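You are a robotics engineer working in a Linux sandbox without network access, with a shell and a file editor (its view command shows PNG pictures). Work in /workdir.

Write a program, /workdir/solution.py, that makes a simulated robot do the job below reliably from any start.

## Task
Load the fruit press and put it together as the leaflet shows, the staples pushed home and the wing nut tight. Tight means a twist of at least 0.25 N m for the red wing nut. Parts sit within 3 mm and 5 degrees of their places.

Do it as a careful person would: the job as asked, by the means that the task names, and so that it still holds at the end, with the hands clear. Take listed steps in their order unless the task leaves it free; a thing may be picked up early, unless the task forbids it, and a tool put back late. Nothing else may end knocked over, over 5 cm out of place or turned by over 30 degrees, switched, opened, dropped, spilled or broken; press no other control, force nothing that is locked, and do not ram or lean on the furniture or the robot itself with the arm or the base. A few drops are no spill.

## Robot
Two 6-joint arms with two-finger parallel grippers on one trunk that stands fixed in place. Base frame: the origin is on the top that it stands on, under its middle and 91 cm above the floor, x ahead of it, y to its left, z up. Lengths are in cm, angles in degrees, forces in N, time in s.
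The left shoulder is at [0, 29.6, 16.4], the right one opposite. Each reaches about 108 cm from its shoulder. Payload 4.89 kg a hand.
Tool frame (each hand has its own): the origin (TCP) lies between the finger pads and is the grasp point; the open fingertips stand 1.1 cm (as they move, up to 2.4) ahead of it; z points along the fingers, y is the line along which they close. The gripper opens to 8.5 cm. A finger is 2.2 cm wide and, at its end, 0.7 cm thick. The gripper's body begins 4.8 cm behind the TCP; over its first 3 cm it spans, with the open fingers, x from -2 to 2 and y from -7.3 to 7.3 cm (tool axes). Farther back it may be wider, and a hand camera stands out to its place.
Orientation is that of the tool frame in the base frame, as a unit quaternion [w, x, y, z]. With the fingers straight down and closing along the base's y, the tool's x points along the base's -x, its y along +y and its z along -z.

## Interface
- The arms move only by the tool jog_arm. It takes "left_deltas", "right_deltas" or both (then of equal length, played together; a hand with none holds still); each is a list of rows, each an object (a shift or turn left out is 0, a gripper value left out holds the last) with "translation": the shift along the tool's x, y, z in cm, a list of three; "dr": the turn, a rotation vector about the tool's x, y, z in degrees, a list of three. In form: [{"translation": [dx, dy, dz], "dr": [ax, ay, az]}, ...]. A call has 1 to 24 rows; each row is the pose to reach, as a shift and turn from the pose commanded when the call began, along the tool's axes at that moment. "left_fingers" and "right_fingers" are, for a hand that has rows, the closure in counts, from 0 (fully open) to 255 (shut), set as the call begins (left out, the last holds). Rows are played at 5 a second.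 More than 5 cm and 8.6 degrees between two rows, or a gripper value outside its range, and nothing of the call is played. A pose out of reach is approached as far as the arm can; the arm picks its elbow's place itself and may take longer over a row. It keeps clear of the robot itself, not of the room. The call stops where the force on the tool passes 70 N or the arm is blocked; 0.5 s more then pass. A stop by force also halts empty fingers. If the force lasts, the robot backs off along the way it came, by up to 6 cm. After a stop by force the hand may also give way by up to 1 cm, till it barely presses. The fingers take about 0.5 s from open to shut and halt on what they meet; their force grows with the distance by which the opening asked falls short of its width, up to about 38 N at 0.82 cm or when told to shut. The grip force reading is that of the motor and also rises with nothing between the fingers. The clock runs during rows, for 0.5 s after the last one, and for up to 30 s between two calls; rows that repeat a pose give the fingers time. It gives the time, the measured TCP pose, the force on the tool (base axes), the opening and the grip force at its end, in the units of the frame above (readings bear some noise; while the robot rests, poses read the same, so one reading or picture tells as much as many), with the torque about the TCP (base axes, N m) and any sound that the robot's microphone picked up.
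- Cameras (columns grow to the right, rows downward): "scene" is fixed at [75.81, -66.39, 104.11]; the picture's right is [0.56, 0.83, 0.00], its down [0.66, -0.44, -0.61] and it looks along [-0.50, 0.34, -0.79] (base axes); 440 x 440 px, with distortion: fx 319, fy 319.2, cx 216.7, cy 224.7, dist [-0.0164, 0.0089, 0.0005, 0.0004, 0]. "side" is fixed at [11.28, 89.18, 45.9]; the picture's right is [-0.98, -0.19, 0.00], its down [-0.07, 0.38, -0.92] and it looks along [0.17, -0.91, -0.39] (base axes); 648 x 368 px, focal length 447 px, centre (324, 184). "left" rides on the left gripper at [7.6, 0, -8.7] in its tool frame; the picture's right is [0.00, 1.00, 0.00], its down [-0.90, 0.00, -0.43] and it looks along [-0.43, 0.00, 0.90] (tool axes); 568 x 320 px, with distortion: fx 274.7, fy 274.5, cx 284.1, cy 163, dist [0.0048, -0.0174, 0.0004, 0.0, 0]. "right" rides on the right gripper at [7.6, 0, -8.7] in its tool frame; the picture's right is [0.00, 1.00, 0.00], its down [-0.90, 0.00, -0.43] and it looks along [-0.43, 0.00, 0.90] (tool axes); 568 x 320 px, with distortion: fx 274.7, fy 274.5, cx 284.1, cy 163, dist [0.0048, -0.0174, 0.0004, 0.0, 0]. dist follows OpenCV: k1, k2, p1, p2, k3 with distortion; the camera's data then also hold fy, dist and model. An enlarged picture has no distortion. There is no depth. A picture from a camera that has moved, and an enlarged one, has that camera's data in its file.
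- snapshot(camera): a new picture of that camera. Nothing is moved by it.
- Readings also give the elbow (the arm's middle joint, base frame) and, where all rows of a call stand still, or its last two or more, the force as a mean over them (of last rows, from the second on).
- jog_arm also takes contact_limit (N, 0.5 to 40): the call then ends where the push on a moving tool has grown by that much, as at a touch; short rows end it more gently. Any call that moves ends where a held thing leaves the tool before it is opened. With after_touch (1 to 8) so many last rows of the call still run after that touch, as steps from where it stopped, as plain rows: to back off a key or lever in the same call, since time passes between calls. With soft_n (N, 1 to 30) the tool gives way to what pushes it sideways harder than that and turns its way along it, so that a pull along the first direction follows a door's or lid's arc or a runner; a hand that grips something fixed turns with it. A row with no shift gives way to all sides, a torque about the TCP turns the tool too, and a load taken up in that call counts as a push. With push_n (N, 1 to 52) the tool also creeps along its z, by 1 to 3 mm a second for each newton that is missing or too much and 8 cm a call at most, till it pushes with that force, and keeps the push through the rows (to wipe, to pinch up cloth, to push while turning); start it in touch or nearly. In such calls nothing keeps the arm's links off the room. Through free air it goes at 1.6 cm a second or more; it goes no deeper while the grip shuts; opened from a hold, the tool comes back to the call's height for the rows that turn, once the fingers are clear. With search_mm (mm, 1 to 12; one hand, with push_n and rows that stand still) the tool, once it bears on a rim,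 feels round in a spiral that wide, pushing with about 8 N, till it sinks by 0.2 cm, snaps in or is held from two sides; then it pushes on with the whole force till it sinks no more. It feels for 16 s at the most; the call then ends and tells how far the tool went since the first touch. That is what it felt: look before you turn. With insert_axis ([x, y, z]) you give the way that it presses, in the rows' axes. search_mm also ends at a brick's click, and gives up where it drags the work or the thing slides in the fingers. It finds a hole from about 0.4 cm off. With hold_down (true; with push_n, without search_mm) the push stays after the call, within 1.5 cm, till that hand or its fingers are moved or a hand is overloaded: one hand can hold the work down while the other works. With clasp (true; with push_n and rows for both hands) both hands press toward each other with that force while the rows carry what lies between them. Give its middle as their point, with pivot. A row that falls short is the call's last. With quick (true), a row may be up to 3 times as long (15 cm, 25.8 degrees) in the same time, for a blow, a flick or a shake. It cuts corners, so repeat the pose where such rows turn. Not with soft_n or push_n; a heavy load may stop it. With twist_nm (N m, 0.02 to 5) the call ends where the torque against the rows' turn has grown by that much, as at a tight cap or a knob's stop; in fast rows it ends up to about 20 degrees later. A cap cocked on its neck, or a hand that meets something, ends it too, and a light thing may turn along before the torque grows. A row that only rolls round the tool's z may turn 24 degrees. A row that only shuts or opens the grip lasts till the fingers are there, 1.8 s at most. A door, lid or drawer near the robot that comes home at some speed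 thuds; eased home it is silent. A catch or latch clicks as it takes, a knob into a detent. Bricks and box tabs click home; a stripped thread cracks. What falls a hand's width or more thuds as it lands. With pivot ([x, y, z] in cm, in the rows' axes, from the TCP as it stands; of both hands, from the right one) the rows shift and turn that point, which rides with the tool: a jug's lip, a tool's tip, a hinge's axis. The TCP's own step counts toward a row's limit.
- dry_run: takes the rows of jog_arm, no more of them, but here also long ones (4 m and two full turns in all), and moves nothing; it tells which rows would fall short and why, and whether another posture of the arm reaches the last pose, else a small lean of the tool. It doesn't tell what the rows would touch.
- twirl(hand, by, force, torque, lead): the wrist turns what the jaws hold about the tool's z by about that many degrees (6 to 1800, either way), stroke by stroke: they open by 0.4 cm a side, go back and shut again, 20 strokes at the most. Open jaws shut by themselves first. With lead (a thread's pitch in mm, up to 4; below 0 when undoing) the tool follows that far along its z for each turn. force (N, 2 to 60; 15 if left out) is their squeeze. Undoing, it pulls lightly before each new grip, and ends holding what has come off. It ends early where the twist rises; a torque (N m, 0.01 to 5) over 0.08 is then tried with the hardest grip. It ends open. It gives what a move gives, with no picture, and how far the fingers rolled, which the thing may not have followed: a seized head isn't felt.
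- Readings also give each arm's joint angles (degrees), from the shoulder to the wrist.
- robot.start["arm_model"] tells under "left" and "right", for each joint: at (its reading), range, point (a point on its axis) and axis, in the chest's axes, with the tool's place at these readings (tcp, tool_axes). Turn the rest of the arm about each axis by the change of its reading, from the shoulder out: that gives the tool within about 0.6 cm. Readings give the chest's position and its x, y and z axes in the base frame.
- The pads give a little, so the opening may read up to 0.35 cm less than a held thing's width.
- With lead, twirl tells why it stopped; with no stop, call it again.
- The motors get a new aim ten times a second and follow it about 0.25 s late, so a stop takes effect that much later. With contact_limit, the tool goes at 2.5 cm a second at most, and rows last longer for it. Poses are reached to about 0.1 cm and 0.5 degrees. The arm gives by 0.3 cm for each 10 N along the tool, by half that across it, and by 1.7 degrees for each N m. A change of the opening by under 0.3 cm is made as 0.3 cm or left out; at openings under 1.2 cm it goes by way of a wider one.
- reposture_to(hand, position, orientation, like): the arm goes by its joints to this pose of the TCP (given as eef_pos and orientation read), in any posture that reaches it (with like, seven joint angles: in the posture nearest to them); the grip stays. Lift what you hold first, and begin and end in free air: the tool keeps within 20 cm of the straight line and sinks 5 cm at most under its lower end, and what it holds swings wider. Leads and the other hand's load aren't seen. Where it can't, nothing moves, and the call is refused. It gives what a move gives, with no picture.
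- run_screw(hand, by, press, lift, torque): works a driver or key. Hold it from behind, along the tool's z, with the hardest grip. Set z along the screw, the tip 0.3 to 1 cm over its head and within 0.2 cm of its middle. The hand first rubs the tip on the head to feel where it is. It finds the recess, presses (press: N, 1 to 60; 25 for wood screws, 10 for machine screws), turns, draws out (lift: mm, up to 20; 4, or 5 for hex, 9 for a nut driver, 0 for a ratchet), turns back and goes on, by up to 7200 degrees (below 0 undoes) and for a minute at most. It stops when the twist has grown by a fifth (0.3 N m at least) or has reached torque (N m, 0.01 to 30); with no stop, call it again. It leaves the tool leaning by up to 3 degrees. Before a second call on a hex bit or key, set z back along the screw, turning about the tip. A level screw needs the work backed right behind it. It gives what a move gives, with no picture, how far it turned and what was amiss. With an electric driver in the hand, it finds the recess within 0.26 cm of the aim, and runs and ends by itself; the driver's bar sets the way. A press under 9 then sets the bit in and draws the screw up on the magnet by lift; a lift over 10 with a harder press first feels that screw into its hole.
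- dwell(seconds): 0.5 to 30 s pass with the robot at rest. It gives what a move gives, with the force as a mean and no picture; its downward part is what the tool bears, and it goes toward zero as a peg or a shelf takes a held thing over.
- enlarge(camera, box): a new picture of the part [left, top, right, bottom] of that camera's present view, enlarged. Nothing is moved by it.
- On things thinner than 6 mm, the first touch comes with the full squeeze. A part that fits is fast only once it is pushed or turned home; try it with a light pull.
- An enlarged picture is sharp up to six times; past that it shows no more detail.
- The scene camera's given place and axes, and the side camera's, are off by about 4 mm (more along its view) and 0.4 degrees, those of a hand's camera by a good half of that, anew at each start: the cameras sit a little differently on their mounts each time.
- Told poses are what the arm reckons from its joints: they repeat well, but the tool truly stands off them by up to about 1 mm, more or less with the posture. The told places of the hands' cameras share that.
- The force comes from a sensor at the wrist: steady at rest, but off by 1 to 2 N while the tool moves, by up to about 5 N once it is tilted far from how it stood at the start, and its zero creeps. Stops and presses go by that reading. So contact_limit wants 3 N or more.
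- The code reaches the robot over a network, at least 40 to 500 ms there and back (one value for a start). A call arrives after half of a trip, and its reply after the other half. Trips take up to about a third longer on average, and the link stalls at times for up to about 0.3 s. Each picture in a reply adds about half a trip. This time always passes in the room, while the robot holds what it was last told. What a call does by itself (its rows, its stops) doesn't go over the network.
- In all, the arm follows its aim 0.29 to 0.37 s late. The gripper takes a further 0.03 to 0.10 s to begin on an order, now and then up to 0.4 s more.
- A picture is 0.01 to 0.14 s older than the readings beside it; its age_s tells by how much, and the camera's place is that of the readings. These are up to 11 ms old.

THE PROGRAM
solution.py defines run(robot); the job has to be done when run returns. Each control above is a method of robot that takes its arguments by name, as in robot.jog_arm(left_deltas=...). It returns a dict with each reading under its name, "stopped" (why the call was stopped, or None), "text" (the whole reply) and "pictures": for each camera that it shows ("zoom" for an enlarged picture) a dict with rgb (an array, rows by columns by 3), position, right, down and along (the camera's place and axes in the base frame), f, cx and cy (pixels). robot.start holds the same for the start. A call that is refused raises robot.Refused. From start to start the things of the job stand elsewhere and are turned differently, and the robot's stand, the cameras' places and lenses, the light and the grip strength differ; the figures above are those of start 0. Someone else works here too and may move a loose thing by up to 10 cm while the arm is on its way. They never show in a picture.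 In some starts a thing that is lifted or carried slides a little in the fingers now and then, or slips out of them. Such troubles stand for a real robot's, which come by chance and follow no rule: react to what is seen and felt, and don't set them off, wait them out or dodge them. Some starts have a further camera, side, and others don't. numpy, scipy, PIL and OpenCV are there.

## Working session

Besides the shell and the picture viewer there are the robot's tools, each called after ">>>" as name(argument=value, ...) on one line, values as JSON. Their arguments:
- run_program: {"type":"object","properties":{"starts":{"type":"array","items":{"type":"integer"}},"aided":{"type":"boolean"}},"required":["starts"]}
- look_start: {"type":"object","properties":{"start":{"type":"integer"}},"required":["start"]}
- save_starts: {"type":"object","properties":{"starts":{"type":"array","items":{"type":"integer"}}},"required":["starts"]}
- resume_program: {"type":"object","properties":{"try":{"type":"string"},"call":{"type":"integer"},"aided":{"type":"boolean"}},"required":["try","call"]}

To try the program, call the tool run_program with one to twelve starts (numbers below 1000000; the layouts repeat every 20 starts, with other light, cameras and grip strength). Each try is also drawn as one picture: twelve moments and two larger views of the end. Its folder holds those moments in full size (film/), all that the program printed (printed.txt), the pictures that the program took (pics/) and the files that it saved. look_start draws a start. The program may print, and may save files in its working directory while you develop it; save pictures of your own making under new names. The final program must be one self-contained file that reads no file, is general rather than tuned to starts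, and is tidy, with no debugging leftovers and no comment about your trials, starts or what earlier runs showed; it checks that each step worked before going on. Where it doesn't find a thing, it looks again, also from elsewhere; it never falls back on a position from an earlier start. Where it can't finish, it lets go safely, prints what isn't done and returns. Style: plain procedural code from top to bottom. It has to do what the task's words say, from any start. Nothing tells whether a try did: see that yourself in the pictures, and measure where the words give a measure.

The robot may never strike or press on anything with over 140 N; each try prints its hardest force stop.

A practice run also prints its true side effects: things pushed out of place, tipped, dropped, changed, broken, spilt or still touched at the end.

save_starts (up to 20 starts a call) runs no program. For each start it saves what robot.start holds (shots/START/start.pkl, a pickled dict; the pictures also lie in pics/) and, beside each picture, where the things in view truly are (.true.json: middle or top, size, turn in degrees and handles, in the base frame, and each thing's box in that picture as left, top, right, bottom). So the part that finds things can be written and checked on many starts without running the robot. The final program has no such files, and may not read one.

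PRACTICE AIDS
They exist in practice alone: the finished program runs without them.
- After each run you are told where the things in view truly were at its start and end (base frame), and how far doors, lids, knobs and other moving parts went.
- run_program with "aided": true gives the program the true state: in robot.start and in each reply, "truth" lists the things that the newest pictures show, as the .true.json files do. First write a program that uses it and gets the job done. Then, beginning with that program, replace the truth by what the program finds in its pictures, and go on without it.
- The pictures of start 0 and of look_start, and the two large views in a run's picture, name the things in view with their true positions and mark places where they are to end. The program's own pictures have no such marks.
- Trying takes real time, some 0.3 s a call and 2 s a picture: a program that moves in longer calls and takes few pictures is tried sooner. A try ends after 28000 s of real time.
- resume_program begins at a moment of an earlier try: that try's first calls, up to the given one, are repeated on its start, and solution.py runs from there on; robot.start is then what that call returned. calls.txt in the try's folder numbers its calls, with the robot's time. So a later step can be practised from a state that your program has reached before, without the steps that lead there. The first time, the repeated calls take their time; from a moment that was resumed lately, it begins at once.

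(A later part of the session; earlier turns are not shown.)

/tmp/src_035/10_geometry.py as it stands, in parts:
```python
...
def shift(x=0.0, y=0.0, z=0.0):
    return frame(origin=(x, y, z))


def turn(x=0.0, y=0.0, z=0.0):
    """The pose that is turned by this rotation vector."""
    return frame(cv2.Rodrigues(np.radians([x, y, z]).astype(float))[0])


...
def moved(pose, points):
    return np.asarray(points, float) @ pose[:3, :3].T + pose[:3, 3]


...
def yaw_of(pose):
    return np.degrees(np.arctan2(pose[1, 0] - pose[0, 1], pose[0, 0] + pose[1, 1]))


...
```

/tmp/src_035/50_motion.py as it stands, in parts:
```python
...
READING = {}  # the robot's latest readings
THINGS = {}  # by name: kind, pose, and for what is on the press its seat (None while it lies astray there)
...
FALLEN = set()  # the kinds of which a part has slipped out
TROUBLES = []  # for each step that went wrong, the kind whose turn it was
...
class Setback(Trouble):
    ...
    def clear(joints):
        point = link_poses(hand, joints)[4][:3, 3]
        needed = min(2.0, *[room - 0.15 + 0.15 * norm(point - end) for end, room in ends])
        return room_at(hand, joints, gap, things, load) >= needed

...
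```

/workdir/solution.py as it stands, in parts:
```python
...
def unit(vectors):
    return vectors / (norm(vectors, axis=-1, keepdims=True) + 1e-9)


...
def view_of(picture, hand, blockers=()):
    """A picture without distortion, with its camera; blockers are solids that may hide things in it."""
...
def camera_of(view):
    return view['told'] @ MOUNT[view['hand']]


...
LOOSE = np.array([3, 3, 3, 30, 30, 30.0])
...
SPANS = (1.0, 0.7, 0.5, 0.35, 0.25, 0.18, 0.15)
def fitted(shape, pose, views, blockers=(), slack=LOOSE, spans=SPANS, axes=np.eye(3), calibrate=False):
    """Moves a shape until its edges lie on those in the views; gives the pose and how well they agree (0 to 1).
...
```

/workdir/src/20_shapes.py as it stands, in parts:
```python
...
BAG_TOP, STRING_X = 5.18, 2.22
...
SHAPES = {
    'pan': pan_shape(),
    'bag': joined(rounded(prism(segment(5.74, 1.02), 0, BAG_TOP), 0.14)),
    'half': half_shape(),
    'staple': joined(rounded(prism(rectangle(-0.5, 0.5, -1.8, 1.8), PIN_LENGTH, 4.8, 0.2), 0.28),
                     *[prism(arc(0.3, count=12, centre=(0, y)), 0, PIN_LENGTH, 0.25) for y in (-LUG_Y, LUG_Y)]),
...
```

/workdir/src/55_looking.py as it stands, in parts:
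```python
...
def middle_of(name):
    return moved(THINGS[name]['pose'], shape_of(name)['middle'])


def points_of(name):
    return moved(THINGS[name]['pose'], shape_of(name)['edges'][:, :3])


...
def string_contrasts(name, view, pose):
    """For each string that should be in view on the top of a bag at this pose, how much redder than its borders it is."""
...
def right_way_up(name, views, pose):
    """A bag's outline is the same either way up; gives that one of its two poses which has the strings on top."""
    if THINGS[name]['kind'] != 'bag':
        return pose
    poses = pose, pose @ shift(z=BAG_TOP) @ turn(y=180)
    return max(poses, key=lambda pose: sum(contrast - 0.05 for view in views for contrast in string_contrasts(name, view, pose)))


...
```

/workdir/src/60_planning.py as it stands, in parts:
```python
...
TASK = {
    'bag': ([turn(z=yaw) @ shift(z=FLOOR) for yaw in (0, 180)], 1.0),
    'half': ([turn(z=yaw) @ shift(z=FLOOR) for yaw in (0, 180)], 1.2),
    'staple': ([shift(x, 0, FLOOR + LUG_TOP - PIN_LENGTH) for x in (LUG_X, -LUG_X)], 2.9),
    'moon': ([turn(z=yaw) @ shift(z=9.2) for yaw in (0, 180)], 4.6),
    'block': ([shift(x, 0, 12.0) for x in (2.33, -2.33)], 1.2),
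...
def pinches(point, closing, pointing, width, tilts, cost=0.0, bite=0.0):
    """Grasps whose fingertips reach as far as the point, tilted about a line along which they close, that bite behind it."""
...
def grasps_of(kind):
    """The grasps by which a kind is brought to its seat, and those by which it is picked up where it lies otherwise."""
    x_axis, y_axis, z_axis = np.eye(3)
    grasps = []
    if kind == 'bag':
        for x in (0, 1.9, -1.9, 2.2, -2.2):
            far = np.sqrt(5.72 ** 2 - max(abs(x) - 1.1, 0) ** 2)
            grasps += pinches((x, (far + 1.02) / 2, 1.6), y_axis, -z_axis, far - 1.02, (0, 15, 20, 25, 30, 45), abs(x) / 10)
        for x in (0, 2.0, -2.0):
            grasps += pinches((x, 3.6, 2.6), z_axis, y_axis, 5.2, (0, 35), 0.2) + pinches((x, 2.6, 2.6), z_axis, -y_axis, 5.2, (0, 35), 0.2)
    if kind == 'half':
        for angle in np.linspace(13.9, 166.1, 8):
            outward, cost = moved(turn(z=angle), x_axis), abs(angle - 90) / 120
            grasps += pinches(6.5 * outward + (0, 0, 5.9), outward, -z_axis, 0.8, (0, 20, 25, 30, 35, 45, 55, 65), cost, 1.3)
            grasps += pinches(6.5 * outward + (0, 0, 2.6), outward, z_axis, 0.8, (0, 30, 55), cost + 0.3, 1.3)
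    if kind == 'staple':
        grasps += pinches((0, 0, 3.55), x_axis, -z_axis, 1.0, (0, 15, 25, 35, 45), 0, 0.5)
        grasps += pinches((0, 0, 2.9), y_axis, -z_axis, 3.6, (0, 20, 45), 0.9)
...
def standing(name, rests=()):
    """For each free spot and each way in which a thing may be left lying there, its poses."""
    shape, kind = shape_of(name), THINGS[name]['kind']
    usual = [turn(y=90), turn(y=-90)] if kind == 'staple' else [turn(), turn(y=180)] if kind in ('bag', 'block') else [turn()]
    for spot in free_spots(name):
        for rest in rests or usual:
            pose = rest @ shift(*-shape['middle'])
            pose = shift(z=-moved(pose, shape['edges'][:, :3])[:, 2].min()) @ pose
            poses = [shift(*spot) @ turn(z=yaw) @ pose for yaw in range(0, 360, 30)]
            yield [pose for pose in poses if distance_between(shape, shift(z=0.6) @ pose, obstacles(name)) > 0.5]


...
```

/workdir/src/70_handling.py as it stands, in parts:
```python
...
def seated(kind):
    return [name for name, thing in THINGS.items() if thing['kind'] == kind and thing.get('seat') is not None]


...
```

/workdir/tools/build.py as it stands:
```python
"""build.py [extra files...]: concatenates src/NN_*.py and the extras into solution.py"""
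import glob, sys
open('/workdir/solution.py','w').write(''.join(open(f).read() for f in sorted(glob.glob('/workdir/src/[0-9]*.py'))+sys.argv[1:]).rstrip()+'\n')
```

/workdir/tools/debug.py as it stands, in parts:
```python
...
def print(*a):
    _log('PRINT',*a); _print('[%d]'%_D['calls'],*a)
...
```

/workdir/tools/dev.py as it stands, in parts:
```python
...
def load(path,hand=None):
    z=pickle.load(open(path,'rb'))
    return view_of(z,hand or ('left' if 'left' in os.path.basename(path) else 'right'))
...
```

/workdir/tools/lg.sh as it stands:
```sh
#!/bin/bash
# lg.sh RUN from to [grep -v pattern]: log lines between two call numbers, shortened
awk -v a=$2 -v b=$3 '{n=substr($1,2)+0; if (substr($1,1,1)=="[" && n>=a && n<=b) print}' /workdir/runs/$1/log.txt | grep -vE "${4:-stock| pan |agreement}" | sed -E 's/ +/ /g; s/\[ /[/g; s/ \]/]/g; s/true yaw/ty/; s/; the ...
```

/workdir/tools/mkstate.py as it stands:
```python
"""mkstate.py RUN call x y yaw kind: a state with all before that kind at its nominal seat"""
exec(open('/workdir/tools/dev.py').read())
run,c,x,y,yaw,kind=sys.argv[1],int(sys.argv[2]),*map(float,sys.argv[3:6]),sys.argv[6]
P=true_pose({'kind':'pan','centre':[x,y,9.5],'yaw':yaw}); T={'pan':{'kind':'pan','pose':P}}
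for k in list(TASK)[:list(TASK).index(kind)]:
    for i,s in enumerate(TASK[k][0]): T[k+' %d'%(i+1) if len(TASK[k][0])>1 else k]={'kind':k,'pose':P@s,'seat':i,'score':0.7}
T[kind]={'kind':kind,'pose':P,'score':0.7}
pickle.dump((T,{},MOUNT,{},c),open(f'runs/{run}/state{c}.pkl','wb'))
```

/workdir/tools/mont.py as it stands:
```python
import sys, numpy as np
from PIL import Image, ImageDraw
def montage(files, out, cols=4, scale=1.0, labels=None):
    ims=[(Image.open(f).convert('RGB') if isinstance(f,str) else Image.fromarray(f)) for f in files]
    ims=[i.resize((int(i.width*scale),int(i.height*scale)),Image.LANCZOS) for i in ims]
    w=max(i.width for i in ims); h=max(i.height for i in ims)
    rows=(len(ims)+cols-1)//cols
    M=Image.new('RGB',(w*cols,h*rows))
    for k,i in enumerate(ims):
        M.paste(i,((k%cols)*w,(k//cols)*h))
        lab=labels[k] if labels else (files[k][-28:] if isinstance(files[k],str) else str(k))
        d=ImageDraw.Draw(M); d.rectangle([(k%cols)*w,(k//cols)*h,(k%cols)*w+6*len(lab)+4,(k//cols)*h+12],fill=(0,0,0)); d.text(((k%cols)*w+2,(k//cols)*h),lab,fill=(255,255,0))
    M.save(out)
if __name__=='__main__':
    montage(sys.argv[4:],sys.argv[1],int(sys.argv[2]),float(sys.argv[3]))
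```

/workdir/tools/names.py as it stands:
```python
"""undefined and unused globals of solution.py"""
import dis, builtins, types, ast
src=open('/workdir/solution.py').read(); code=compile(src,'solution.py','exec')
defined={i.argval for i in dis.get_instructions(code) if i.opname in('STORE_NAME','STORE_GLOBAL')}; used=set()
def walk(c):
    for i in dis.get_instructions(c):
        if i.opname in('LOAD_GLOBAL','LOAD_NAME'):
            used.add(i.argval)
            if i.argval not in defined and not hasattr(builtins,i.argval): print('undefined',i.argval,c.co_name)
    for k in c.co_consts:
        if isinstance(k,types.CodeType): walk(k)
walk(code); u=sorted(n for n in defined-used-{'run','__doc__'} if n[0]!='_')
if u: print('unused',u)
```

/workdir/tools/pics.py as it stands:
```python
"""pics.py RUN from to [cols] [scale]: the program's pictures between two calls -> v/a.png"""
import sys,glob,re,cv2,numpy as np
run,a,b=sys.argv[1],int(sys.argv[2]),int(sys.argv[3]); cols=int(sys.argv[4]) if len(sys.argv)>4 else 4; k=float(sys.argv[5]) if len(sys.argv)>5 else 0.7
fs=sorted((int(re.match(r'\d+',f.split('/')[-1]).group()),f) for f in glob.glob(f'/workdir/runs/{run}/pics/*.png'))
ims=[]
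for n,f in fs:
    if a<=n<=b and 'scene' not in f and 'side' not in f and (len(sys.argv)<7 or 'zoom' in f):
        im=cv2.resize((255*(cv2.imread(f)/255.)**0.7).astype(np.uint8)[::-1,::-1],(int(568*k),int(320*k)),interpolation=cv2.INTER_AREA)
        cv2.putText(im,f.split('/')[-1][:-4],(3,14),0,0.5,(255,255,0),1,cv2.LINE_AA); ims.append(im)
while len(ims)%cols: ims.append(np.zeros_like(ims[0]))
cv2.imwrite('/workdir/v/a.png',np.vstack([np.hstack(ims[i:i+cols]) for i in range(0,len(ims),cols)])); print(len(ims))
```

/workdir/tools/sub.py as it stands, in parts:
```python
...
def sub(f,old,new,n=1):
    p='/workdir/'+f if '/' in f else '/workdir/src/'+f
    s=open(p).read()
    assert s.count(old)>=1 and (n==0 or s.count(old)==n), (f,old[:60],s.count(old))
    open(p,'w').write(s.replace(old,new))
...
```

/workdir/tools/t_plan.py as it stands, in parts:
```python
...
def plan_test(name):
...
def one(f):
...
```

```bash
cd /workdir && cat > /tmp/ed.py <<'EOF'
exec(open('/workdir/tools/sub.py').read())
sub('src/60_planning.py', """far - 1.02, (0, 15, 20, 25, 30, 45), abs(x) / 10)
""", """far - 1.02, (0, 15, 20, 25, 30, 45), abs(x) / 10)
            grasps += pinches((x, (far + 1.02) / 2, 2.9), y_axis, z_axis, far - 1.02, (0, 25), 0.3) if abs(x) != 1.9 else []
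""")
sub('src/60_planning.py', "[turn(), turn(y=180)] if kind in ('bag', 'block') else [turn()]", "[turn(), turn(y=180)] if kind == 'block' else [turn()]")
EOF
python3 /tmp/ed.py; ls /tmp/stock_* | tr '\n' ' '; sed -n 1,12p tools/t_stock.py | cut -c1-220
cat > tools/t_flip.py <<'EOF'
exec(open('/workdir/tools/t_plan.py').read().split("def one(")[0])
def load_stock(c):
    THINGS.clear(); THINGS.update(pickle.load(open(c,'rb'))); READING.update(tried=[],barred=[],time=0)
part=int(sys.argv[1])
for c in sorted(glob.glob('/tmp/stock_*'))[part::2][:4]:
    out=[]
    for label,rest in (('down',turn(y=180)),('flat',turn(x=90)),('round',turn(x=-90)),('seat',None)):
        for name in ('bag 1','bag 2'):
            load_stock(c); S=SHAPES['bag']
            if rest is None:
                if name=='bag 2': THINGS['bag 1'].update(pose=THINGS['pan']['pose']@TASK['bag'][0][0],seat=0)
                THINGS[name].update(pose=THINGS['pan']['pose']@TASK['bag'][0][name=='bag 2']@shift(z=BAG_TOP)@turn(y=180),seat=None)
            else:
                low=points_of(name)[:,2].min(); m=middle_of(name); p=turn(z=yaw_of(THINGS[name]['pose']))@rest@shift(*-S['middle'])
                THINGS[name]['pose']=shift(m[0],m[1],low-moved(p,S['edges'][:,:3])[:,2].min())@p
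            how,seat,goal,dt,move=plan_test(name); out.append('%s %s %.0fs'%(label,how or 'direct',dt))
    print(c[11:-4],' | '.join(out),flush=True)
EOF
(OMP_NUM_THREADS=1 timeout 500 python3 tools/t_flip.py 0 & OMP_NUM_THREADS=1 timeout 500 python3 tools/t_flip.py 1; wait) 2>&1 | cut -c1-330
```

```text
/tmp/stock_008_start0.pkl /tmp/stock_009_start21.pkl /tmp/stock_009_start22.pkl /tmp/stock_009_start32.pkl /tmp/stock_010_start20.pkl /tmp/stock_010_start23.pkl /tmp/stock_010_start26.pkl /tmp/stock_010_start31.pkl /tmp/stock_011_start20.pkl /tmp/stock_011_start24.pkl /tmp/stock_011_start26.pkl /tmp/stock_011_start31.pkl /tmp/stock_011_start37.pkl /tmp/stock_011_start39.pkl /tmp/stock_012_start55.pkl /tmp/stock_012_start56.pkl /tmp/stock_012_start58.pkl /tmp/stock_013_start45.pkl /tmp/stock_013_start46.pkl /tmp/stock_013_start47.pkl /tmp/stock_013_start48.pkl /tmp/stock_013_start49.pkl /tmp/stock_013_start50.pkl /tmp/stock_013_start53.pkl /tmp/stock_013_start59.pkl /tmp/stock_016_start40.pkl /tmp/stock_016_start44.pkl /tmp/stock_016_start46.pkl /tmp/stock_016_start70.pkl """t_stock.py [all] [filter]: take_stock on the saved first surveys"""
exec(open('/workdir/tools/dev.py').read())
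from multiprocessing import Pool
cv2.setNumThreads(1)
if os.path.exists('/tmp/variant2.py'): exec(open('/tmp/variant2.py').read())
def files():
    out=[]
    for r in sorted(glob.glob('/workdir/runs/*')):
        f=sorted(glob.glob(r+'/survey*.pkl'),key=lambda f:int(f.split('survey')[-1][:-4]))
        if len(f)>1 and int(f[1].split('survey')[-1][:-4])<75: out.append(f[1])
    return [f for f in out if len(sys.argv)<3 or any(x in f for x in sys.argv[2:])]
def loadsurvey(f):
Traceback (most recent call last):
Traceback (most recent call last):
  File "/workdir/tools/t_flip.py", line 1, in <module>
    exec(open('/workdir/tools/t_plan.py').read().split("def one(")[0])
    ~~~~^^^^^^^^^^^^^^^^^^^^^^^^^^^^^^^^^^^^^^^^^^^^^^^^^^^^^^^^^^^^^^
  File "<string>", line 2
    exec(open('/workdir/tools/t_stock.py').read().split("
                                                        ^
SyntaxError: unterminated string literal (detected at line 2)
  File "/workdir/tools/t_flip.py", line 1, in <module>
    exec(open('/workdir/tools/t_plan.py').read().split("def one(")[0])
    ~~~~^^^^^^^^^^^^^^^^^^^^^^^^^^^^^^^^^^^^^^^^^^^^^^^^^^^^^^^^^^^^^^
  File "<string>", line 2
    exec(open('/workdir/tools/t_stock.py').read().split("
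                                                        ^
SyntaxError: unterminated string literal (detected at line 2)
```

```bash
cd /workdir && sed -i '1s/.*/exec(open("\/workdir\/tools\/t_plan.py").read().rsplit("def one(f)",1)[0])/' tools/t_flip.py && (OMP_NUM_THREADS=1 timeout 400 python3 tools/t_flip.py 0 & OMP_NUM_THREADS=1 timeout 400 python3 tools/t_flip.py 1; wait) 2>&1 | cut -c1-330
```

```text
009_start21 down HANDOVER 2s | down HANDOVER 2s | flat HANDOVER 4s | flat HANDOVER 4s | round HANDOVER 3s | round HANDOVER 3s | seat HANDOVER 2s | seat HANDOVER 2s
008_start0 down HANDOVER 2s | down HANDOVER 2s | flat HANDOVER 3s | flat HANDOVER 4s | round HANDOVER 4s | round HANDOVER 4s | seat HANDOVER 2s | seat HANDOVER 2s
009_start32 down HANDOVER 2s | down HANDOVER 2s | flat HANDOVER 4s | flat HANDOVER 4s | round HANDOVER 4s | round HANDOVER 4s | seat HANDOVER 2s | seat HANDOVER 2s
009_start22 down HANDOVER 2s | down HANDOVER 3s | flat HANDOVER 4s | flat HANDOVER 3s | round HANDOVER 4s | round HANDOVER 4s | seat HANDOVER 2s | seat HANDOVER 2s
010_start20 down HANDOVER 2s | down HANDOVER 2s | flat HANDOVER 4s | flat HANDOVER 4s | round HANDOVER 3s | round HANDOVER 3s | seat HANDOVER 2s | seat HANDOVER 2s
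010_start23 down HANDOVER 3s | down HANDOVER 2s | flat HANDOVER 3s | flat HANDOVER 4s | round HANDOVER 4s | round HANDOVER 3s | seat HANDOVER 2s | seat HANDOVER 2s
010_start26 down HANDOVER 2s | down HANDOVER 2s | flat HANDOVER 4s | flat HANDOVER 4s | round HANDOVER 3s | round HANDOVER 3s | seat HANDOVER 2s | seat HANDOVER 2s
010_start31 down HANDOVER 2s | down HANDOVER 2s | flat HANDOVER 4s | flat HANDOVER 4s | round HANDOVER 3s | round HANDOVER 3s | seat HANDOVER 2s | seat HANDOVER 2s
```

```bash
cd /workdir && python3 - <<'EOF'
import glob,os
calls=[l.split() for l in open('runs/036_start172/calls.txt') if l[0].isdigit()]
shots=[c for c in calls if c[3] in('snapshot','enlarge')]
pics=sorted(int(os.path.basename(f).split('_')[0]) for f in glob.glob('runs/036_start172/pics/*.png')); pics=[p for p in pics if p>0]
print(len(shots),len(pics))
for s,p in zip(shots,pics):
    if p in (213,217,224,345,346,347,354): print(p,s)
EOF
sed -n 205,216p runs/036_start172/calls.txt | tr '\n' ';'
```

```text
334 334
213 ['181', '455.6', 's', 'enlarge']
217 ['185', '463.9', 's', 'snapshot']
224 ['191', '479.1', 's', 'snapshot']
345 ['305', '738.6', 's', 'enlarge']
346 ['306', '739.5', 's', 'enlarge']
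347 ['307', '739.9', 's', 'enlarge']
354 ['313', '753.4', 's', 'enlarge']
205 504.5 s snapshot;206 509.9 s jog_arm;207 511.4 s jog_arm;208 511.7 s snapshot;209 516.0 s jog_arm;210 516.3 s snapshot;211 521.7 s jog_arm;212 523.6 s jog_arm;213 523.9 s snapshot;214 529.2 s jog_arm;215 530.3 s jog_arm;216 534.9 s jog_arm;
```

```bash
cd /workdir && sed -n 182,191p runs/036_start172/calls.txt | tr '\n' ';'; python3 tools/mkstate.py 036_start172 307 35.0 -1.5 -90 half && cat > tools/x_flip.py <<'EOF'


# ---- practice only: resumes with one or two bags on the press, and stops at the halves
_begin2,_inst=begin,install
def begin(robot):
    print(robot.start.get('stopped'), robot.start.get('right_finger_gap'), robot.start.get('right_contact_force'), robot.start.get('right_eef_pos'))
    _begin2(robot); del THINGS['half']
    if READING['time']<700:
        del THINGS[max(seated('bag'),key=lambda n:middle_of(n)[0])]
        n=seated('bag')[0]; THINGS['bag 1']=THINGS.pop(n); FALLEN.add('bag')
def install(robot,name):
    if THINGS[name]['kind']!='bag': TROUBLES.extend(['half']*9); return
    _inst(robot,name)
EOF
tools/mk.sh runs/036_start172/state307.pkl tools/x_flip.py; grep -n "def noted" -A8 src/30_robot.py
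```

```text
182 458.4 s jog_arm;183 461.9 s jog_arm;184 463.6 s jog_arm;185 463.9 s snapshot;186 466.1 s jog_arm;187 468.1 s jog_arm;188 471.4 s jog_arm;189 474.2 s jog_arm;190 478.8 s jog_arm;191 479.1 s snapshot;
```

>>> resume_program(try="036_start172", call=186, aided=true)

```text
start 172: the program ran to its end; ended at 835 s after 155 calls; force stops 0; side effects: none; picture: runs/037_start172/film.png
truly, at the start (base frame, cm): fruit press pan middle [35.0, -1.5, 9.5], turned -90.0 degrees; press basket half middle [56.4, 40.3, 3.3], turned -67.0 degrees; basket staple middle [25.4, 34.9, 4.0], turned -87.0 degrees; apple pulp bag middle [48.3, -27.3, 3.8], turned 12.0 degrees; half moon board middle [29.0, -20.6, 2.6], turned -92.0 degrees; pressing block middle [24.9, 16.3, 2.3], turned -44.0 degrees; press basket half middle [34.8, 31.0, 5.5], turned -87.0 degrees; basket staple middle [25.2, 39.9, 4.0], turned -87.0 degrees; apple pulp bag middle [33.0, -50.2, 2.6], turned 0.0 degrees; half moon board middle [22.3, -41.9, 2.6], turned -81.0 degrees; pressing block middle [17.4, 1.6, 1.2], turned -163.0 degrees; pressure plate middle [47.3, -43.1, 2.4], turned 103.0 degrees; brass thrust washer middle [33.5, -41.9, 2.2], turned -90.0 degrees; red wing nut middle [33.5, -35.1, 2.7], turned 0.0 degrees; fruit press leaflet middle [63.1, 0.7, 13.3], turned -89.0 degrees; dark press board middle [35.0, -31.5, 1.6], turned -90.0 degrees
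truly, at the end (base frame, cm): fruit press pan middle [35.0, -1.5, 9.5], turned -90.0 degrees; press basket half middle [56.4, 40.3, 3.3], turned -67.0 degrees; basket staple middle [25.4, 34.9, 4.0], turned -87.0 degrees; apple pulp bag middle [32.8, -1.6, 6.6], turned 90.0 degrees; half moon board middle [29.1, -20.6, 2.6], turned -92.0 degrees; pressing block middle [24.9, 16.3, 2.3], turned -44.0 degrees; press basket half middle [34.8, 31.0, 5.5], turned -87.0 degrees; basket staple middle [25.2, 39.9, 4.0], turned -87.0 degrees; apple pulp bag middle [39.5, -1.5, 6.6], turned -89.0 degrees; half moon board middle [22.3, -41.9, 2.6], turned -81.0 degrees; pressing block middle [17.4, 1.6, 1.2], turned -163.0 degrees; pressure plate middle [47.3, -43.1, 2.4], turned 103.0 degrees; brass thrust washer middle [33.5, -41.9, 2.2], turned -90.0 degrees; red wing nut middle [33.5, -35.1, 2.7], turned 0.0 degrees
truly, parts that move: island near top drawer slides from 0 (shut) to 482 (open) mm: 0 at the start, 0 to 0 on the way, 0 at the end
[0] None 4.56 [-0.1, -1.5, -1.1] [32.74, -49.27, 3.95]
[309] a bag is not to be seen
[460] not done: half, staple, moon, block, plate, washer, nut
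```

```bash
cd /workdir; tools/lg.sh 037_start172 300 470 | cut -c1-190 | tail -40
```

```text
[309 472s] PRINT a bag is not to be seen
[396 681s] mount left [-0.07 -0.1 0.18] [-0.31 -0.14 0.05] right [0.29 -0.14 0.16] [-0.45 -0.18 -0.14]
[404 720s] seat bag 1 0.76 ok off [0.07 0.02 0.2 0.45] [0.06 0.01 4.01] [32.85 -1.46 6.61] yaw 89.9 tilt 0.5 | err [0.05 0.14 0.01] ty 90 tilt 0
[404 720s] === state bag 2
[415 747s] examine bag 2 2 0.63 [29.97 -49.12 2.53] yaw 1.2 tilt 0.5 | err [-0.03 0.08 -0.07] ty 1 tilt 0
[417 753s] take bag 2 right 60 tip [2.2 3.32 1.88] no 85 tilt 15 open 6.4 room 3.0 slant 0
[421 761s] closed 4.56
[422 761s] held bag 2 1 0.62 gap 4.56 slip [-0. -0.01 0.] [-0.12 0.3 -0.21] [29.99 -49.14 2.53] yaw 1.1 tilt 1.1 | err [0.09 -0.04 -0.07] ty 1 tilt 0
[426 770s] held bag 2 1 0.63 gap 4.56 slip [0.02 -0.01 -0.] [-0.19 -0.1 -0.2] [29.97 -49.14 13.67] yaw 1.1 tilt 1.1 | err [0.07 -0.04 -0.03] ty 1 tilt 1
[436 791s] held bag 2 2 0.70 gap 4.56 slip [0.16 -0.06 -0.06] [-0.29 -0.41 -0.16] [40.01 -1.55 24.11] yaw -89.8 tilt 0.2 | err [0.01 -0.15 0.01] ty -90 tilt 1
[442 802s] held bag 2 2 0.72 gap 4.56 slip [0.08 -0.05 -0.04] [-0.77 -0.27 0.02] [40.17 -1.38 7.55] yaw -89.8 tilt 0.6 | err [0.07 -0.08 -0.05] ty -90 tilt 1
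[445 810s] touch 0.03 [-0.2 -0.8 -1.1]
[447 810s] held bag 2 2 0.73 gap 4.56 slip [0.09 -0.05 -0.02] [-0.99 -0.24 0.06] [39.55 -1.57 6.6] yaw -89.7 tilt 0.4 | err [0.05 -0.07 -0.1] ty -89 tilt 0
[447 810s] seat bag 2 0.73 ok off [0.05 0.01 0.19 0.4] [0.02 -0.07 4.03] [39.55 -1.57 6.6] yaw -89.7 tilt 0.4 | err [0.05 -0.07 -0.1] ty -89 tilt 0
[453 816s] seat bag 2 0.78 ok off [0.05 0.02 0.31 0.35] [0.03 -0.04 3.98] [39.55 -1.55 6.57] yaw -89.6 tilt 0.4 | err [0.05 -0.05 -0.03] ty -89 tilt 0
[460 835s] PRINT not done: half, staple, moon, block, plate, washer, nut
[460 835s] cpu 268 rss 345
```

```bash
cd /workdir; cat > tools/t_strings4.py <<'EOF'
exec(open('/workdir/tools/dev.py').read())
def pic(f):
    d=json.load(open(f[:-4]+'.json')); d['rgb']=cv2.imread(f)[:,:,::-1].copy(); return view_of(d,'right')
solids_but=lambda name: []
THINGS['b']={'kind':'bag'}; S=SHAPES['bag']
V=[pic(f'runs/036_start172/pics/{k}_zoom.png') for k in (289,292)]
A=np.zeros((3,3)); b=np.zeros(3)
for v in V:
    c=camera_of(v); d=unit(c[:3,:3]@np.r_[((284,160)-v['centre'])/v['f'],1]); M=np.eye(3)-np.outer(d,d); A+=M; b+=M@c[:3,3]
m=np.linalg.solve(A,b)
pose,score=max((fitted(S,shift(*m)@turn(z=y)@turn(x=-90)@shift(*-S['middle']),V,[],LOOSE,SPANS) for y in range(0,180,15)),key=lambda f:f[1])
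print(m,score,pose[:3,2])
for start in (pose,pose@shift(z=BAG_TOP)@turn(y=180)):
    print([np.round(string_contrasts('b',v,start),2) for v in V],'-> top faces',right_way_up('b',V,start)[:3,2])
EOF
python3 tools/t_strings4.py
```

```text
[ 35.54 -47.85   3.87] 0.20238204803217058 [-0.29 -0.96  0.03]
[array([], dtype=float64), array([], dtype=float64)] -> top faces [-0.29 -0.96  0.03]
[array([], dtype=float64), array([], dtype=float64)] -> top faces [ 0.29  0.96 -0.03]
```

>>> resume_program(try="036_start172", call=307, aided=true)

```text
start 172: the program ran to its end; ended at 1107 s after 150 calls; force stops 0; side effects: none; picture: runs/038_start172/film.png
truly, at the start (base frame, cm): fruit press pan middle [35.0, -1.5, 9.5], turned -90.0 degrees; press basket half middle [56.4, 40.3, 3.3], turned -67.0 degrees; basket staple middle [25.4, 34.9, 4.0], turned -87.0 degrees; apple pulp bag middle [48.3, -27.3, 3.8], turned 12.0 degrees; half moon board middle [29.0, -20.6, 2.6], turned -92.0 degrees; pressing block middle [24.9, 16.3, 2.3], turned -44.0 degrees; press basket half middle [34.8, 31.0, 5.5], turned -87.0 degrees; basket staple middle [25.2, 39.9, 4.0], turned -87.0 degrees; apple pulp bag middle [33.0, -50.2, 2.6], turned 0.0 degrees; half moon board middle [22.3, -41.9, 2.6], turned -81.0 degrees; pressing block middle [17.4, 1.6, 1.2], turned -163.0 degrees; pressure plate middle [47.3, -43.1, 2.4], turned 103.0 degrees; brass thrust washer middle [33.5, -41.9, 2.2], turned -90.0 degrees; red wing nut middle [33.5, -35.1, 2.7], turned 0.0 degrees; fruit press leaflet middle [63.1, 0.7, 13.3], turned -89.0 degrees; dark press board middle [35.0, -31.5, 1.6], turned -90.0 degrees
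truly, at the end (base frame, cm): fruit press pan middle [35.0, -1.5, 9.5], turned -90.0 degrees; press basket half middle [56.4, 40.3, 3.3], turned -67.0 degrees; basket staple middle [25.4, 34.9, 4.0], turned -87.0 degrees; apple pulp bag middle [32.8, -1.6, 6.6], turned 90.0 degrees; half moon board middle [29.1, -20.6, 2.6], turned -92.0 degrees; pressing block middle [24.9, 16.3, 2.3], turned -44.0 degrees; press basket half middle [34.8, 31.0, 5.5], turned -87.0 degrees; basket staple middle [25.2, 39.9, 4.0], turned -87.0 degrees; apple pulp bag middle [39.6, -1.5, 6.6], turned -90.0 degrees; half moon board middle [22.3, -41.9, 2.6], turned -81.0 degrees; pressing block middle [17.4, 1.6, 1.2], turned -163.0 degrees; pressure plate middle [47.3, -43.1, 2.4], turned 103.0 degrees; brass thrust washer middle [33.5, -41.8, 2.2], turned -89.0 degrees; red wing nut middle [33.5, -35.1, 2.7], turned 0.0 degrees
truly, parts that move: island near top drawer slides from 0 (shut) to 482 (open) mm: 0 at the start, 0 to 0 on the way, 0 at the end
[0] None 8.52 [0.8, -1.3, 1.0] [47.65, -14.5, 32.7]
[307] a half is not to be seen
[455] not done: half, staple, moon, block, plate, washer, nut
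```

```bash
cd /workdir; tools/lg.sh 038_start172 300 470 | grep -v "held bag" | cut -c1-170 | tail -14; python3 - <<'EOF'
s=open('tools/t_strings4.py').read()
a=s.index("pose,score=max("); b=s.index("print(m,")
s=s[:a]+"""V3=V+[pic('runs/036_start172/pics/296_zoom.png')]
pose,score=max((fitted(S,shift(x,yy,z)@turn(z=y)@turn(x=-90)@shift(*-S['middle']),V3,[],LOOSE,SPANS) for y in (-20,0,20) for x in (31,33,35,37) for yy in (-44,-46,-48) for z in (3.5,)),key=lambda f:f[1])
m=moved(pose,S['middle'])
"""+s[b:]
open('tools/t_strings4.py','w').write(s)
EOF
python3 tools/t_strings4.py; python3 tools/pics.py 038_start172 0 999 7 0.36 z; python3 tools/build.py && python3 tools/names.py; awk 'length>150' solution.py | wc -l; diff /tmp/solution_035.py solution.py | grep -c '^[<>]'; cp solution.py /tmp/solution_039.py; rm -rf /tmp/src_039; cp -r src /tmp/src_039
```

```text
[388 959s] seat bag 2 0.77 ok off [0.05 0.03 0.03 0.38] [0.04 0.01 3.98] [32.83 -1.5 6.56] yaw 90.1 tilt 0.4 | err [0.03 0.1 -0.04] ty 90 tilt 0
[388 959s] === state bag 1
[395 976s] examine bag 1 2 0.67 [39.63 -1.46 6.54] yaw -81.6 tilt 178.6 | err [0.03 -0.06 -0.06] ty 91 tilt 180
[395 976s] detour bag 1 None
[395 976s] passing bag 1 left 94 (109, array([38.75, 20.05, 29.92]), array([-0.38, -0.92, 0.12]), array([0.53, 0.83, -0.15]))
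[401 995s] take bag 1 left 60 tip [2.2 3.32 2.44] no 94 tilt 24 open 5.6 room 3.0 slant 0
[405 1002s] closed 4.56
[410 1014s] passing bag 1 left 94 (109, array([38.75, 20.05, 29.92]), array([-0.39, -0.91, 0.13]), array([0.53, 0.83, -0.15]))
[420 1040s] closed 4.56
[440 1081s] touch 0.05 [-1.2 -0.8 0.3]
[442 1081s] seat bag 1 0.72 ok off [0.01 0.02 0.14 0.24] [-0.01 0.02 4.01] [39.57 -1.48 6.61] yaw -90.0 tilt 0.2 | err [-0.03 0.02 0.01] ty -90 tilt 1
[448 1087s] seat bag 1 0.73 ok off [0.05 0. 0.43 1.88] [0. 0.13 3.89] [39.62 -1.47 6.59] yaw -90.3 tilt 1.9 | err [0.02 0.03 -0.01] ty -90 tilt 0
[455 1107s] PRINT not done: half, staple, moon, block, plate, washer, nut
[455 1107s] cpu 144 rss 288
[ 36.16 -47.22   3.21] 0.4588922031675688 [0.31 0.93 0.2 ]
[array([0.12, 0.  ], dtype=float32), array([], dtype=float64)] -> top faces [0.31 0.93 0.2 ]
[array([], dtype=float64), array([], dtype=float64)] -> top faces [0.31 0.93 0.2 ]
42
0
37
```

View /workdir/v/a.png

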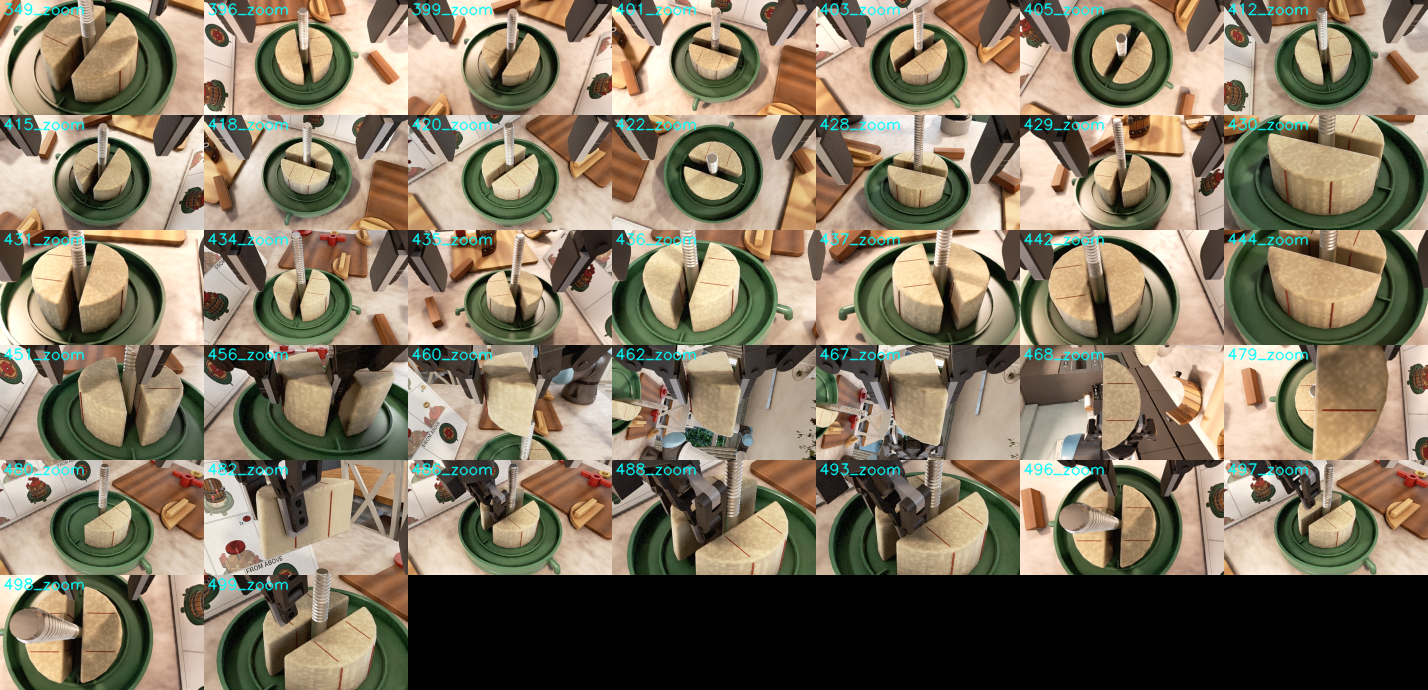

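>>> run_program(starts=[180,181,182,183,192,187])

```text
start 180: the program ran to its end; ended at 1812 s after 962 calls; force stops 0; side effects: none; picture: runs/039_start180/film.png
truly, at the start (base frame, cm): fruit press pan middle [37.4, -0.8, 9.5], turned -88.0 degrees; press basket half middle [48.0, 35.0, 5.5], turned -88.0 degrees; basket staple middle [25.4, 31.3, 4.0], turned -93.0 degrees; apple pulp bag middle [36.4, -49.4, 2.6], turned -1.0 degrees; half moon board middle [17.9, -33.1, 2.2], turned -46.0 degrees; pressing block middle [37.9, 41.2, 2.0], turned 111.0 degrees; press basket half middle [34.3, 26.3, 5.5], turned -93.0 degrees; basket staple middle [25.7, 36.3, 4.0], turned -93.0 degrees; apple pulp bag middle [35.1, -20.6, 3.8], turned -112.0 degrees; half moon board middle [17.1, -9.6, 1.4], turned -68.0 degrees; pressing block middle [13.5, 15.1, 1.2], turned -93.0 degrees; pressure plate middle [23.1, -47.3, 2.0], turned -12.0 degrees; brass thrust washer middle [34.1, -42.0, 2.2], turned -89.0 degrees; red wing nut middle [34.0, -35.2, 2.7], turned 1.0 degrees; fruit press leaflet middle [62.2, -1.5, 13.3], turned -92.0 degrees; dark press board middle [35.5, -31.5, 1.6], turned -89.0 degrees
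truly, at the end (base frame, cm): fruit press pan middle [37.4, -0.8, 9.5], turned -88.0 degrees; press basket half middle [42.3, -0.7, 8.3], turned -88.0 degrees; basket staple middle [38.4, 7.4, 11.7], turned -89.0 degrees; apple pulp bag middle [41.9, -0.7, 6.6], turned -88.0 degrees; half moon board middle [42.1, -0.6, 10.6], turned -89.0 degrees; pressing block middle [38.5, 1.6, 13.2], turned -88.0 degrees; press basket half middle [35.1, -0.8, 8.3], turned 92.0 degrees; basket staple middle [39.0, -8.9, 11.7], turned 92.0 degrees; half moon board middle [35.1, -0.9, 10.6], turned 92.0 degrees; pressing block middle [38.7, -3.0, 13.2], turned -89.0 degrees; pressure plate middle [38.6, -0.8, 15.6], turned -141.0 degrees; brass thrust washer middle [38.6, -0.8, 17.0], turned 54.0 degrees; red wing nut middle [38.6, -0.8, 18.7], turned 5.0 degrees
stopped in row 9 (left hand): the held thing left the tool; the commanded pose is now the measured one
stopped in row 7 (left hand): the held thing left the tool; the commanded pose is now the measured one
the press is put together

start 181: the program ran to its end; ended at 1589 s after 789 calls; force stops 0; side effects: none; picture: runs/039_start181/film.png
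truly, at the start (base frame, cm): fruit press pan middle [37.7, 0.3, 9.5], turned -89.0 degrees; press basket half middle [51.5, 34.4, 5.1], turned -123.0 degrees; basket staple middle [25.4, 34.9, 4.0], turned -92.0 degrees; apple pulp bag middle [15.7, -8.5, 2.6], turned 50.0 degrees; half moon board middle [42.8, -19.6, 2.6], turned -154.0 degrees; pressing block middle [46.9, 18.7, 2.4], turned -10.0 degrees; press basket half middle [34.4, 30.1, 5.5], turned -92.0 degrees; basket staple middle [25.6, 39.9, 4.0], turned -92.0 degrees; apple pulp bag middle [38.8, -49.9, 2.6], turned 179.0 degrees; half moon board middle [14.3, -25.0, 1.4], turned -87.0 degrees; pressing block middle [22.9, 19.4, 2.4], turned 34.0 degrees; pressure plate middle [21.7, -41.3, 2.4], turned 179.0 degrees; brass thrust washer middle [33.0, -41.9, 2.2], turned -92.0 degrees; red wing nut middle [33.2, -35.1, 2.7], turned -2.0 degrees; fruit press leaflet middle [62.7, -0.1, 13.3], turned -93.0 degrees
truly, at the end (base frame, cm): fruit press pan middle [37.7, 0.3, 9.5], turned -89.0 degrees; press basket half middle [35.3, 0.3, 8.3], turned 91.0 degrees; basket staple middle [39.0, -7.8, 11.7], turned -89.0 degrees; apple pulp bag middle [35.6, 0.3, 6.6], turned 91.0 degrees; half moon board middle [35.5, 0.3, 10.6], turned 91.0 degrees; pressing block middle [38.9, 2.6, 13.2], turned 91.0 degrees; press basket half middle [42.5, 0.4, 8.3], turned -89.0 degrees; basket staple middle [38.9, 8.4, 11.7], turned 91.0 degrees; half moon board middle [42.4, 0.5, 10.6], turned -89.0 degrees; pressing block middle [39.0, -2.0, 13.2], turned -88.0 degrees; pressure plate middle [39.0, 0.4, 15.6], turned -156.0 degrees; brass thrust washer middle [38.9, 0.4, 17.0], turned -123.0 degrees;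 red wing nut middle [39.0, 0.3, 18.7], turned -25.0 degrees
truly, parts that move: island near top drawer slides from 0 (shut) to 482 (open) mm: 0 at the start, 0 to 0 on the way, 0 at the end
the press is put together

start 182: the program ran to its end; ended at 1673 s after 783 calls; force stops 0; side effects: none; picture: runs/039_start182/film.png
truly, at the start (base frame, cm): fruit press pan middle [37.7, 2.1, 9.5], turned -92.0 degrees; press basket half middle [46.2, 43.7, 5.5], turned 98.0 degrees; basket staple middle [24.4, 39.9, 4.0], turned -88.0 degrees; apple pulp bag middle [52.6, -24.2, 3.4], turned -1.0 degrees; half moon board middle [16.8, -6.4, 1.4], turned 108.0 degrees; pressing block middle [23.3, 51.5, 2.0], turned 28.0 degrees; press basket half middle [33.6, 35.7, 5.5], turned -88.0 degrees; basket staple middle [24.3, 44.9, 4.0], turned -88.0 degrees; apple pulp bag middle [16.3, -33.7, 2.6], turned 77.0 degrees; half moon board middle [36.4, -19.0, 2.6], turned -101.0 degrees; pressing block middle [18.3, 16.4, 1.2], turned -179.0 degrees; pressure plate middle [46.6, -33.3, 2.4], turned -166.0 degrees; brass thrust washer middle [33.5, -36.9, 2.2], turned -90.0 degrees; red wing nut middle [33.5, -30.1, 2.7], turned 0.0 degrees; fruit press leaflet middle [62.0, 3.9, 13.3], turned -90.0 degrees; dark press board middle [35.0, -26.5, 1.6], turned -90.0 degrees
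truly, at the end (base frame, cm): fruit press pan middle [37.7, 2.1, 9.5], turned -92.0 degrees; press basket half middle [35.4, 2.2, 8.3], turned 88.0 degrees; basket staple middle [39.3, 10.2, 11.7], turned -91.0 degrees; apple pulp bag middle [35.5, 2.2, 6.6], turned 88.0 degrees; half moon board middle [42.3, 2.0, 10.6], turned -92.0 degrees; pressing block middle [38.8, -0.2, 13.2], turned 89.0 degrees; press basket half middle [42.6, 1.9, 8.3], turned -92.0 degrees; basket staple middle [38.6, -6.0, 11.7], turned -91.0 degrees; apple pulp bag middle [42.2, 2.0, 6.6], turned -91.0 degrees; half moon board middle [35.4, 2.1, 10.6], turned 89.0 degrees; pressing block middle [38.9, 4.3, 13.2], turned -91.0 degrees; pressure plate middle [38.9, 2.0, 15.6], turned -140.0 degrees; brass thrust washer middle [38.9, 2.0, 17.0], turned -58.0 degrees; red wing nut middle [38.9, 2.1, 18.7], turned -2.0 degrees
truly, parts that move: island near top drawer slides from 0 (shut) to 482 (open) mm: 0 at the start, 0 to 0 on the way, 0 at the end
the press is put together

start 183: the program ran to its end; ended at 1740 s after 912 calls; force stops 0; side effects: none; picture: runs/039_start183/film.png
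truly, at the start (base frame, cm): fruit press pan middle [37.2, -0.9, 9.5], turned -91.0 degrees; press basket half middle [47.8, 29.2, 5.1], turned -32.0 degrees; basket staple middle [23.9, 32.1, 4.0], turned -90.0 degrees; apple pulp bag middle [35.0, -16.0, 3.5], turned -173.0 degrees; half moon board middle [42.1, -49.7, 1.4], turned -170.0 degrees; pressing block middle [26.7, 45.6, 1.2], turned -57.0 degrees; press basket half middle [33.0, 27.6, 5.5], turned -90.0 degrees; basket staple middle [24.0, 37.1, 4.0], turned -90.0 degrees; apple pulp bag middle [13.8, -2.4, 2.6], turned 7.0 degrees; half moon board middle [12.4, -25.9, 1.4], turned 48.0 degrees; pressing block middle [12.8, 24.0, 1.2], turned -5.0 degrees; pressure plate middle [50.7, -38.7, 2.4], turned 159.0 degrees; brass thrust washer middle [34.3, -41.8, 2.2], turned -90.0 degrees; red wing nut middle [34.3, -35.0, 2.7], turned 0.0 degrees; fruit press leaflet middle [65.9, -1.1, 13.3], turned -90.0 degrees; dark press board middle [35.8, -31.4, 1.6], turned -90.0 degrees
truly, at the end (base frame, cm): fruit press pan middle [37.2, -0.9, 9.5], turned -91.0 degrees; press basket half middle [34.9, -0.9, 8.3], turned 89.0 degrees; basket staple middle [38.7, 7.2, 11.7], turned 88.0 degrees; apple pulp bag middle [41.8, -1.0, 6.6], turned -91.0 degrees; half moon board middle [35.0, -0.8, 10.6], turned 89.0 degrees; pressing block middle [38.4, -3.3, 13.2], turned -91.0 degrees; press basket half middle [42.0, -1.1, 8.3], turned -91.0 degrees; basket staple middle [38.3, -9.1, 11.7], turned 88.0 degrees; apple pulp bag middle [35.1, -0.9, 6.6], turned 89.0 degrees; half moon board middle [41.8, -1.0, 10.6], turned -91.0 degrees; pressing block middle [38.5, 1.4, 13.2], turned -91.0 degrees;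 pressure plate middle [38.5, -0.8, 15.6], turned 101.0 degrees; brass thrust washer middle [38.5, -1.0, 17.0], turned 120.0 degrees; red wing nut middle [38.4, -0.9, 18.7], turned 151.0 degrees
the left hand was stopped on its way to the bag 2
stopped in row 6 (right hand): the held thing left the tool; the commanded pose is now the measured one
the press is put together

start 192: the program ran to its end; ended at 1886 s after 962 calls; force stops 0; side effects: none; picture: runs/039_start192/film.png
truly, at the start (base frame, cm): fruit press pan middle [35.0, -1.5, 9.5], turned -90.0 degrees; press basket half middle [56.4, 40.3, 3.3], turned -67.0 degrees; basket staple middle [25.4, 35.0, 4.0], turned -87.0 degrees; apple pulp bag middle [48.3, -27.3, 3.8], turned 12.0 degrees; half moon board middle [29.0, -20.6, 2.6], turned -92.0 degrees; pressing block middle [24.9, 16.3, 2.3], turned -44.0 degrees; press basket half middle [34.8, 31.0, 5.5], turned -87.0 degrees; basket staple middle [25.1, 39.9, 4.0], turned -87.0 degrees; apple pulp bag middle [33.0, -50.2, 2.6], turned 0.0 degrees; half moon board middle [22.3, -41.9, 2.6], turned -81.0 degrees; pressing block middle [17.4, 1.6, 1.2], turned -162.0 degrees; pressure plate middle [47.3, -43.1, 2.4], turned 103.0 degrees; brass thrust washer middle [33.5, -41.9, 2.2], turned -90.0 degrees; red wing nut middle [33.5, -35.1, 2.7], turned 0.0 degrees; fruit press leaflet middle [63.1, 0.7, 13.3], turned -89.0 degrees; dark press board middle [35.0, -31.5, 1.6], turned -90.0 degrees
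truly, at the end (base frame, cm): fruit press pan middle [35.0, -1.5, 9.5], turned -90.0 degrees; press basket half middle [32.6, -1.5, 8.3], turned 90.0 degrees; basket staple middle [36.2, -9.6, 11.7], turned -90.0 degrees; apple pulp bag middle [32.8, -1.5, 6.6], turned 90.0 degrees; half moon board middle [32.8, -1.5, 10.6], turned 90.0 degrees; pressing block middle [36.2, -3.8, 13.2], turned -90.0 degrees; press basket half middle [39.8, -1.5, 8.3], turned -91.0 degrees; basket staple middle [36.3, 6.6, 11.7], turned -90.0 degrees; apple pulp bag middle [39.5, -1.4, 6.6], turned -90.0 degrees; half moon board middle [39.7, -1.6, 10.6], turned -90.0 degrees; pressing block middle [36.3, 0.9, 13.2], turned 90.0 degrees; pressure plate middle [36.3, -1.4, 15.6], turned 33.0 degrees; brass thrust washer middle [36.2, -1.5, 17.0], turned -177.0 degrees; red wing nut middle [36.2, -1.5, 18.7], turned -88.0 degrees
truly, parts that move: island near top drawer slides from 0 (shut) to 482 (open) mm: 0 at the start, 0 to 0 on the way, 0 at the end
the left hand was stopped lifting the block 1
the right hand was stopped lifting the washer
the press is put together

start 187: the program ran to its end; ended at 1636 s after 797 calls; force stops 0; side effects: none; picture: runs/039_start187/film.png
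truly, at the start (base frame, cm): fruit press pan middle [32.3, -3.6, 9.5], turned -95.0 degrees; press basket half middle [47.9, 28.5, 5.5], turned 90.0 degrees; basket staple middle [25.4, 31.6, 4.0], turned -88.0 degrees; apple pulp bag middle [12.6, -11.2, 2.6], turned 123.0 degrees; half moon board middle [44.1, -26.4, 2.6], turned 75.0 degrees; pressing block middle [16.0, 12.6, 1.2], turned 9.0 degrees; press basket half middle [34.6, 27.4, 5.5], turned -88.0 degrees; basket staple middle [25.2, 36.6, 4.0], turned -88.0 degrees; apple pulp bag middle [26.8, -48.8, 2.6], turned 6.0 degrees; half moon board middle [13.7, -26.9, 1.4], turned 174.0 degrees; pressing block middle [18.5, 26.3, 2.0], turned -67.0 degrees; pressure plate middle [45.5, -46.7, 2.1], turned 142.0 degrees; brass thrust washer middle [33.5, -41.9, 2.2], turned -90.0 degrees; red wing nut middle [33.5, -35.1, 2.7], turned 0.0 degrees; fruit press leaflet middle [64.0, -3.4, 13.3], turned -91.0 degrees; dark press board middle [35.0, -31.5, 1.6], turned -90.0 degrees
truly, at the end (base frame, cm): fruit press pan middle [32.3, -3.6, 9.5], turned -95.0 degrees; press basket half middle [37.1, -4.0, 8.3], turned -94.0 degrees; basket staple middle [32.8, -11.9, 11.7], turned -95.0 degrees; apple pulp bag middle [36.9, -4.0, 6.6], turned -95.0 degrees; half moon board middle [37.0, -4.1, 10.6], turned -95.0 degrees; pressing block middle [33.6, -1.5, 13.2], turned 87.0 degrees; press basket half middle [29.9, -3.5, 8.3], turned 86.0 degrees; basket staple middle [34.2, 4.3, 11.7], turned -94.0 degrees; apple pulp bag middle [30.3, -3.4, 6.6], turned 86.0 degrees; half moon board middle [30.0, -3.6, 10.6], turned 86.0 degrees; pressing block middle [33.4, -6.1, 13.2], turned 87.0 degrees; pressure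 plate middle [33.5, -3.8, 15.6], turned 41.0 degrees; brass thrust washer middle [33.5, -3.8, 17.0], turned 24.0 degrees; red wing nut middle [33.5, -3.7, 18.7], turned -65.0 degrees
the press is put together
```

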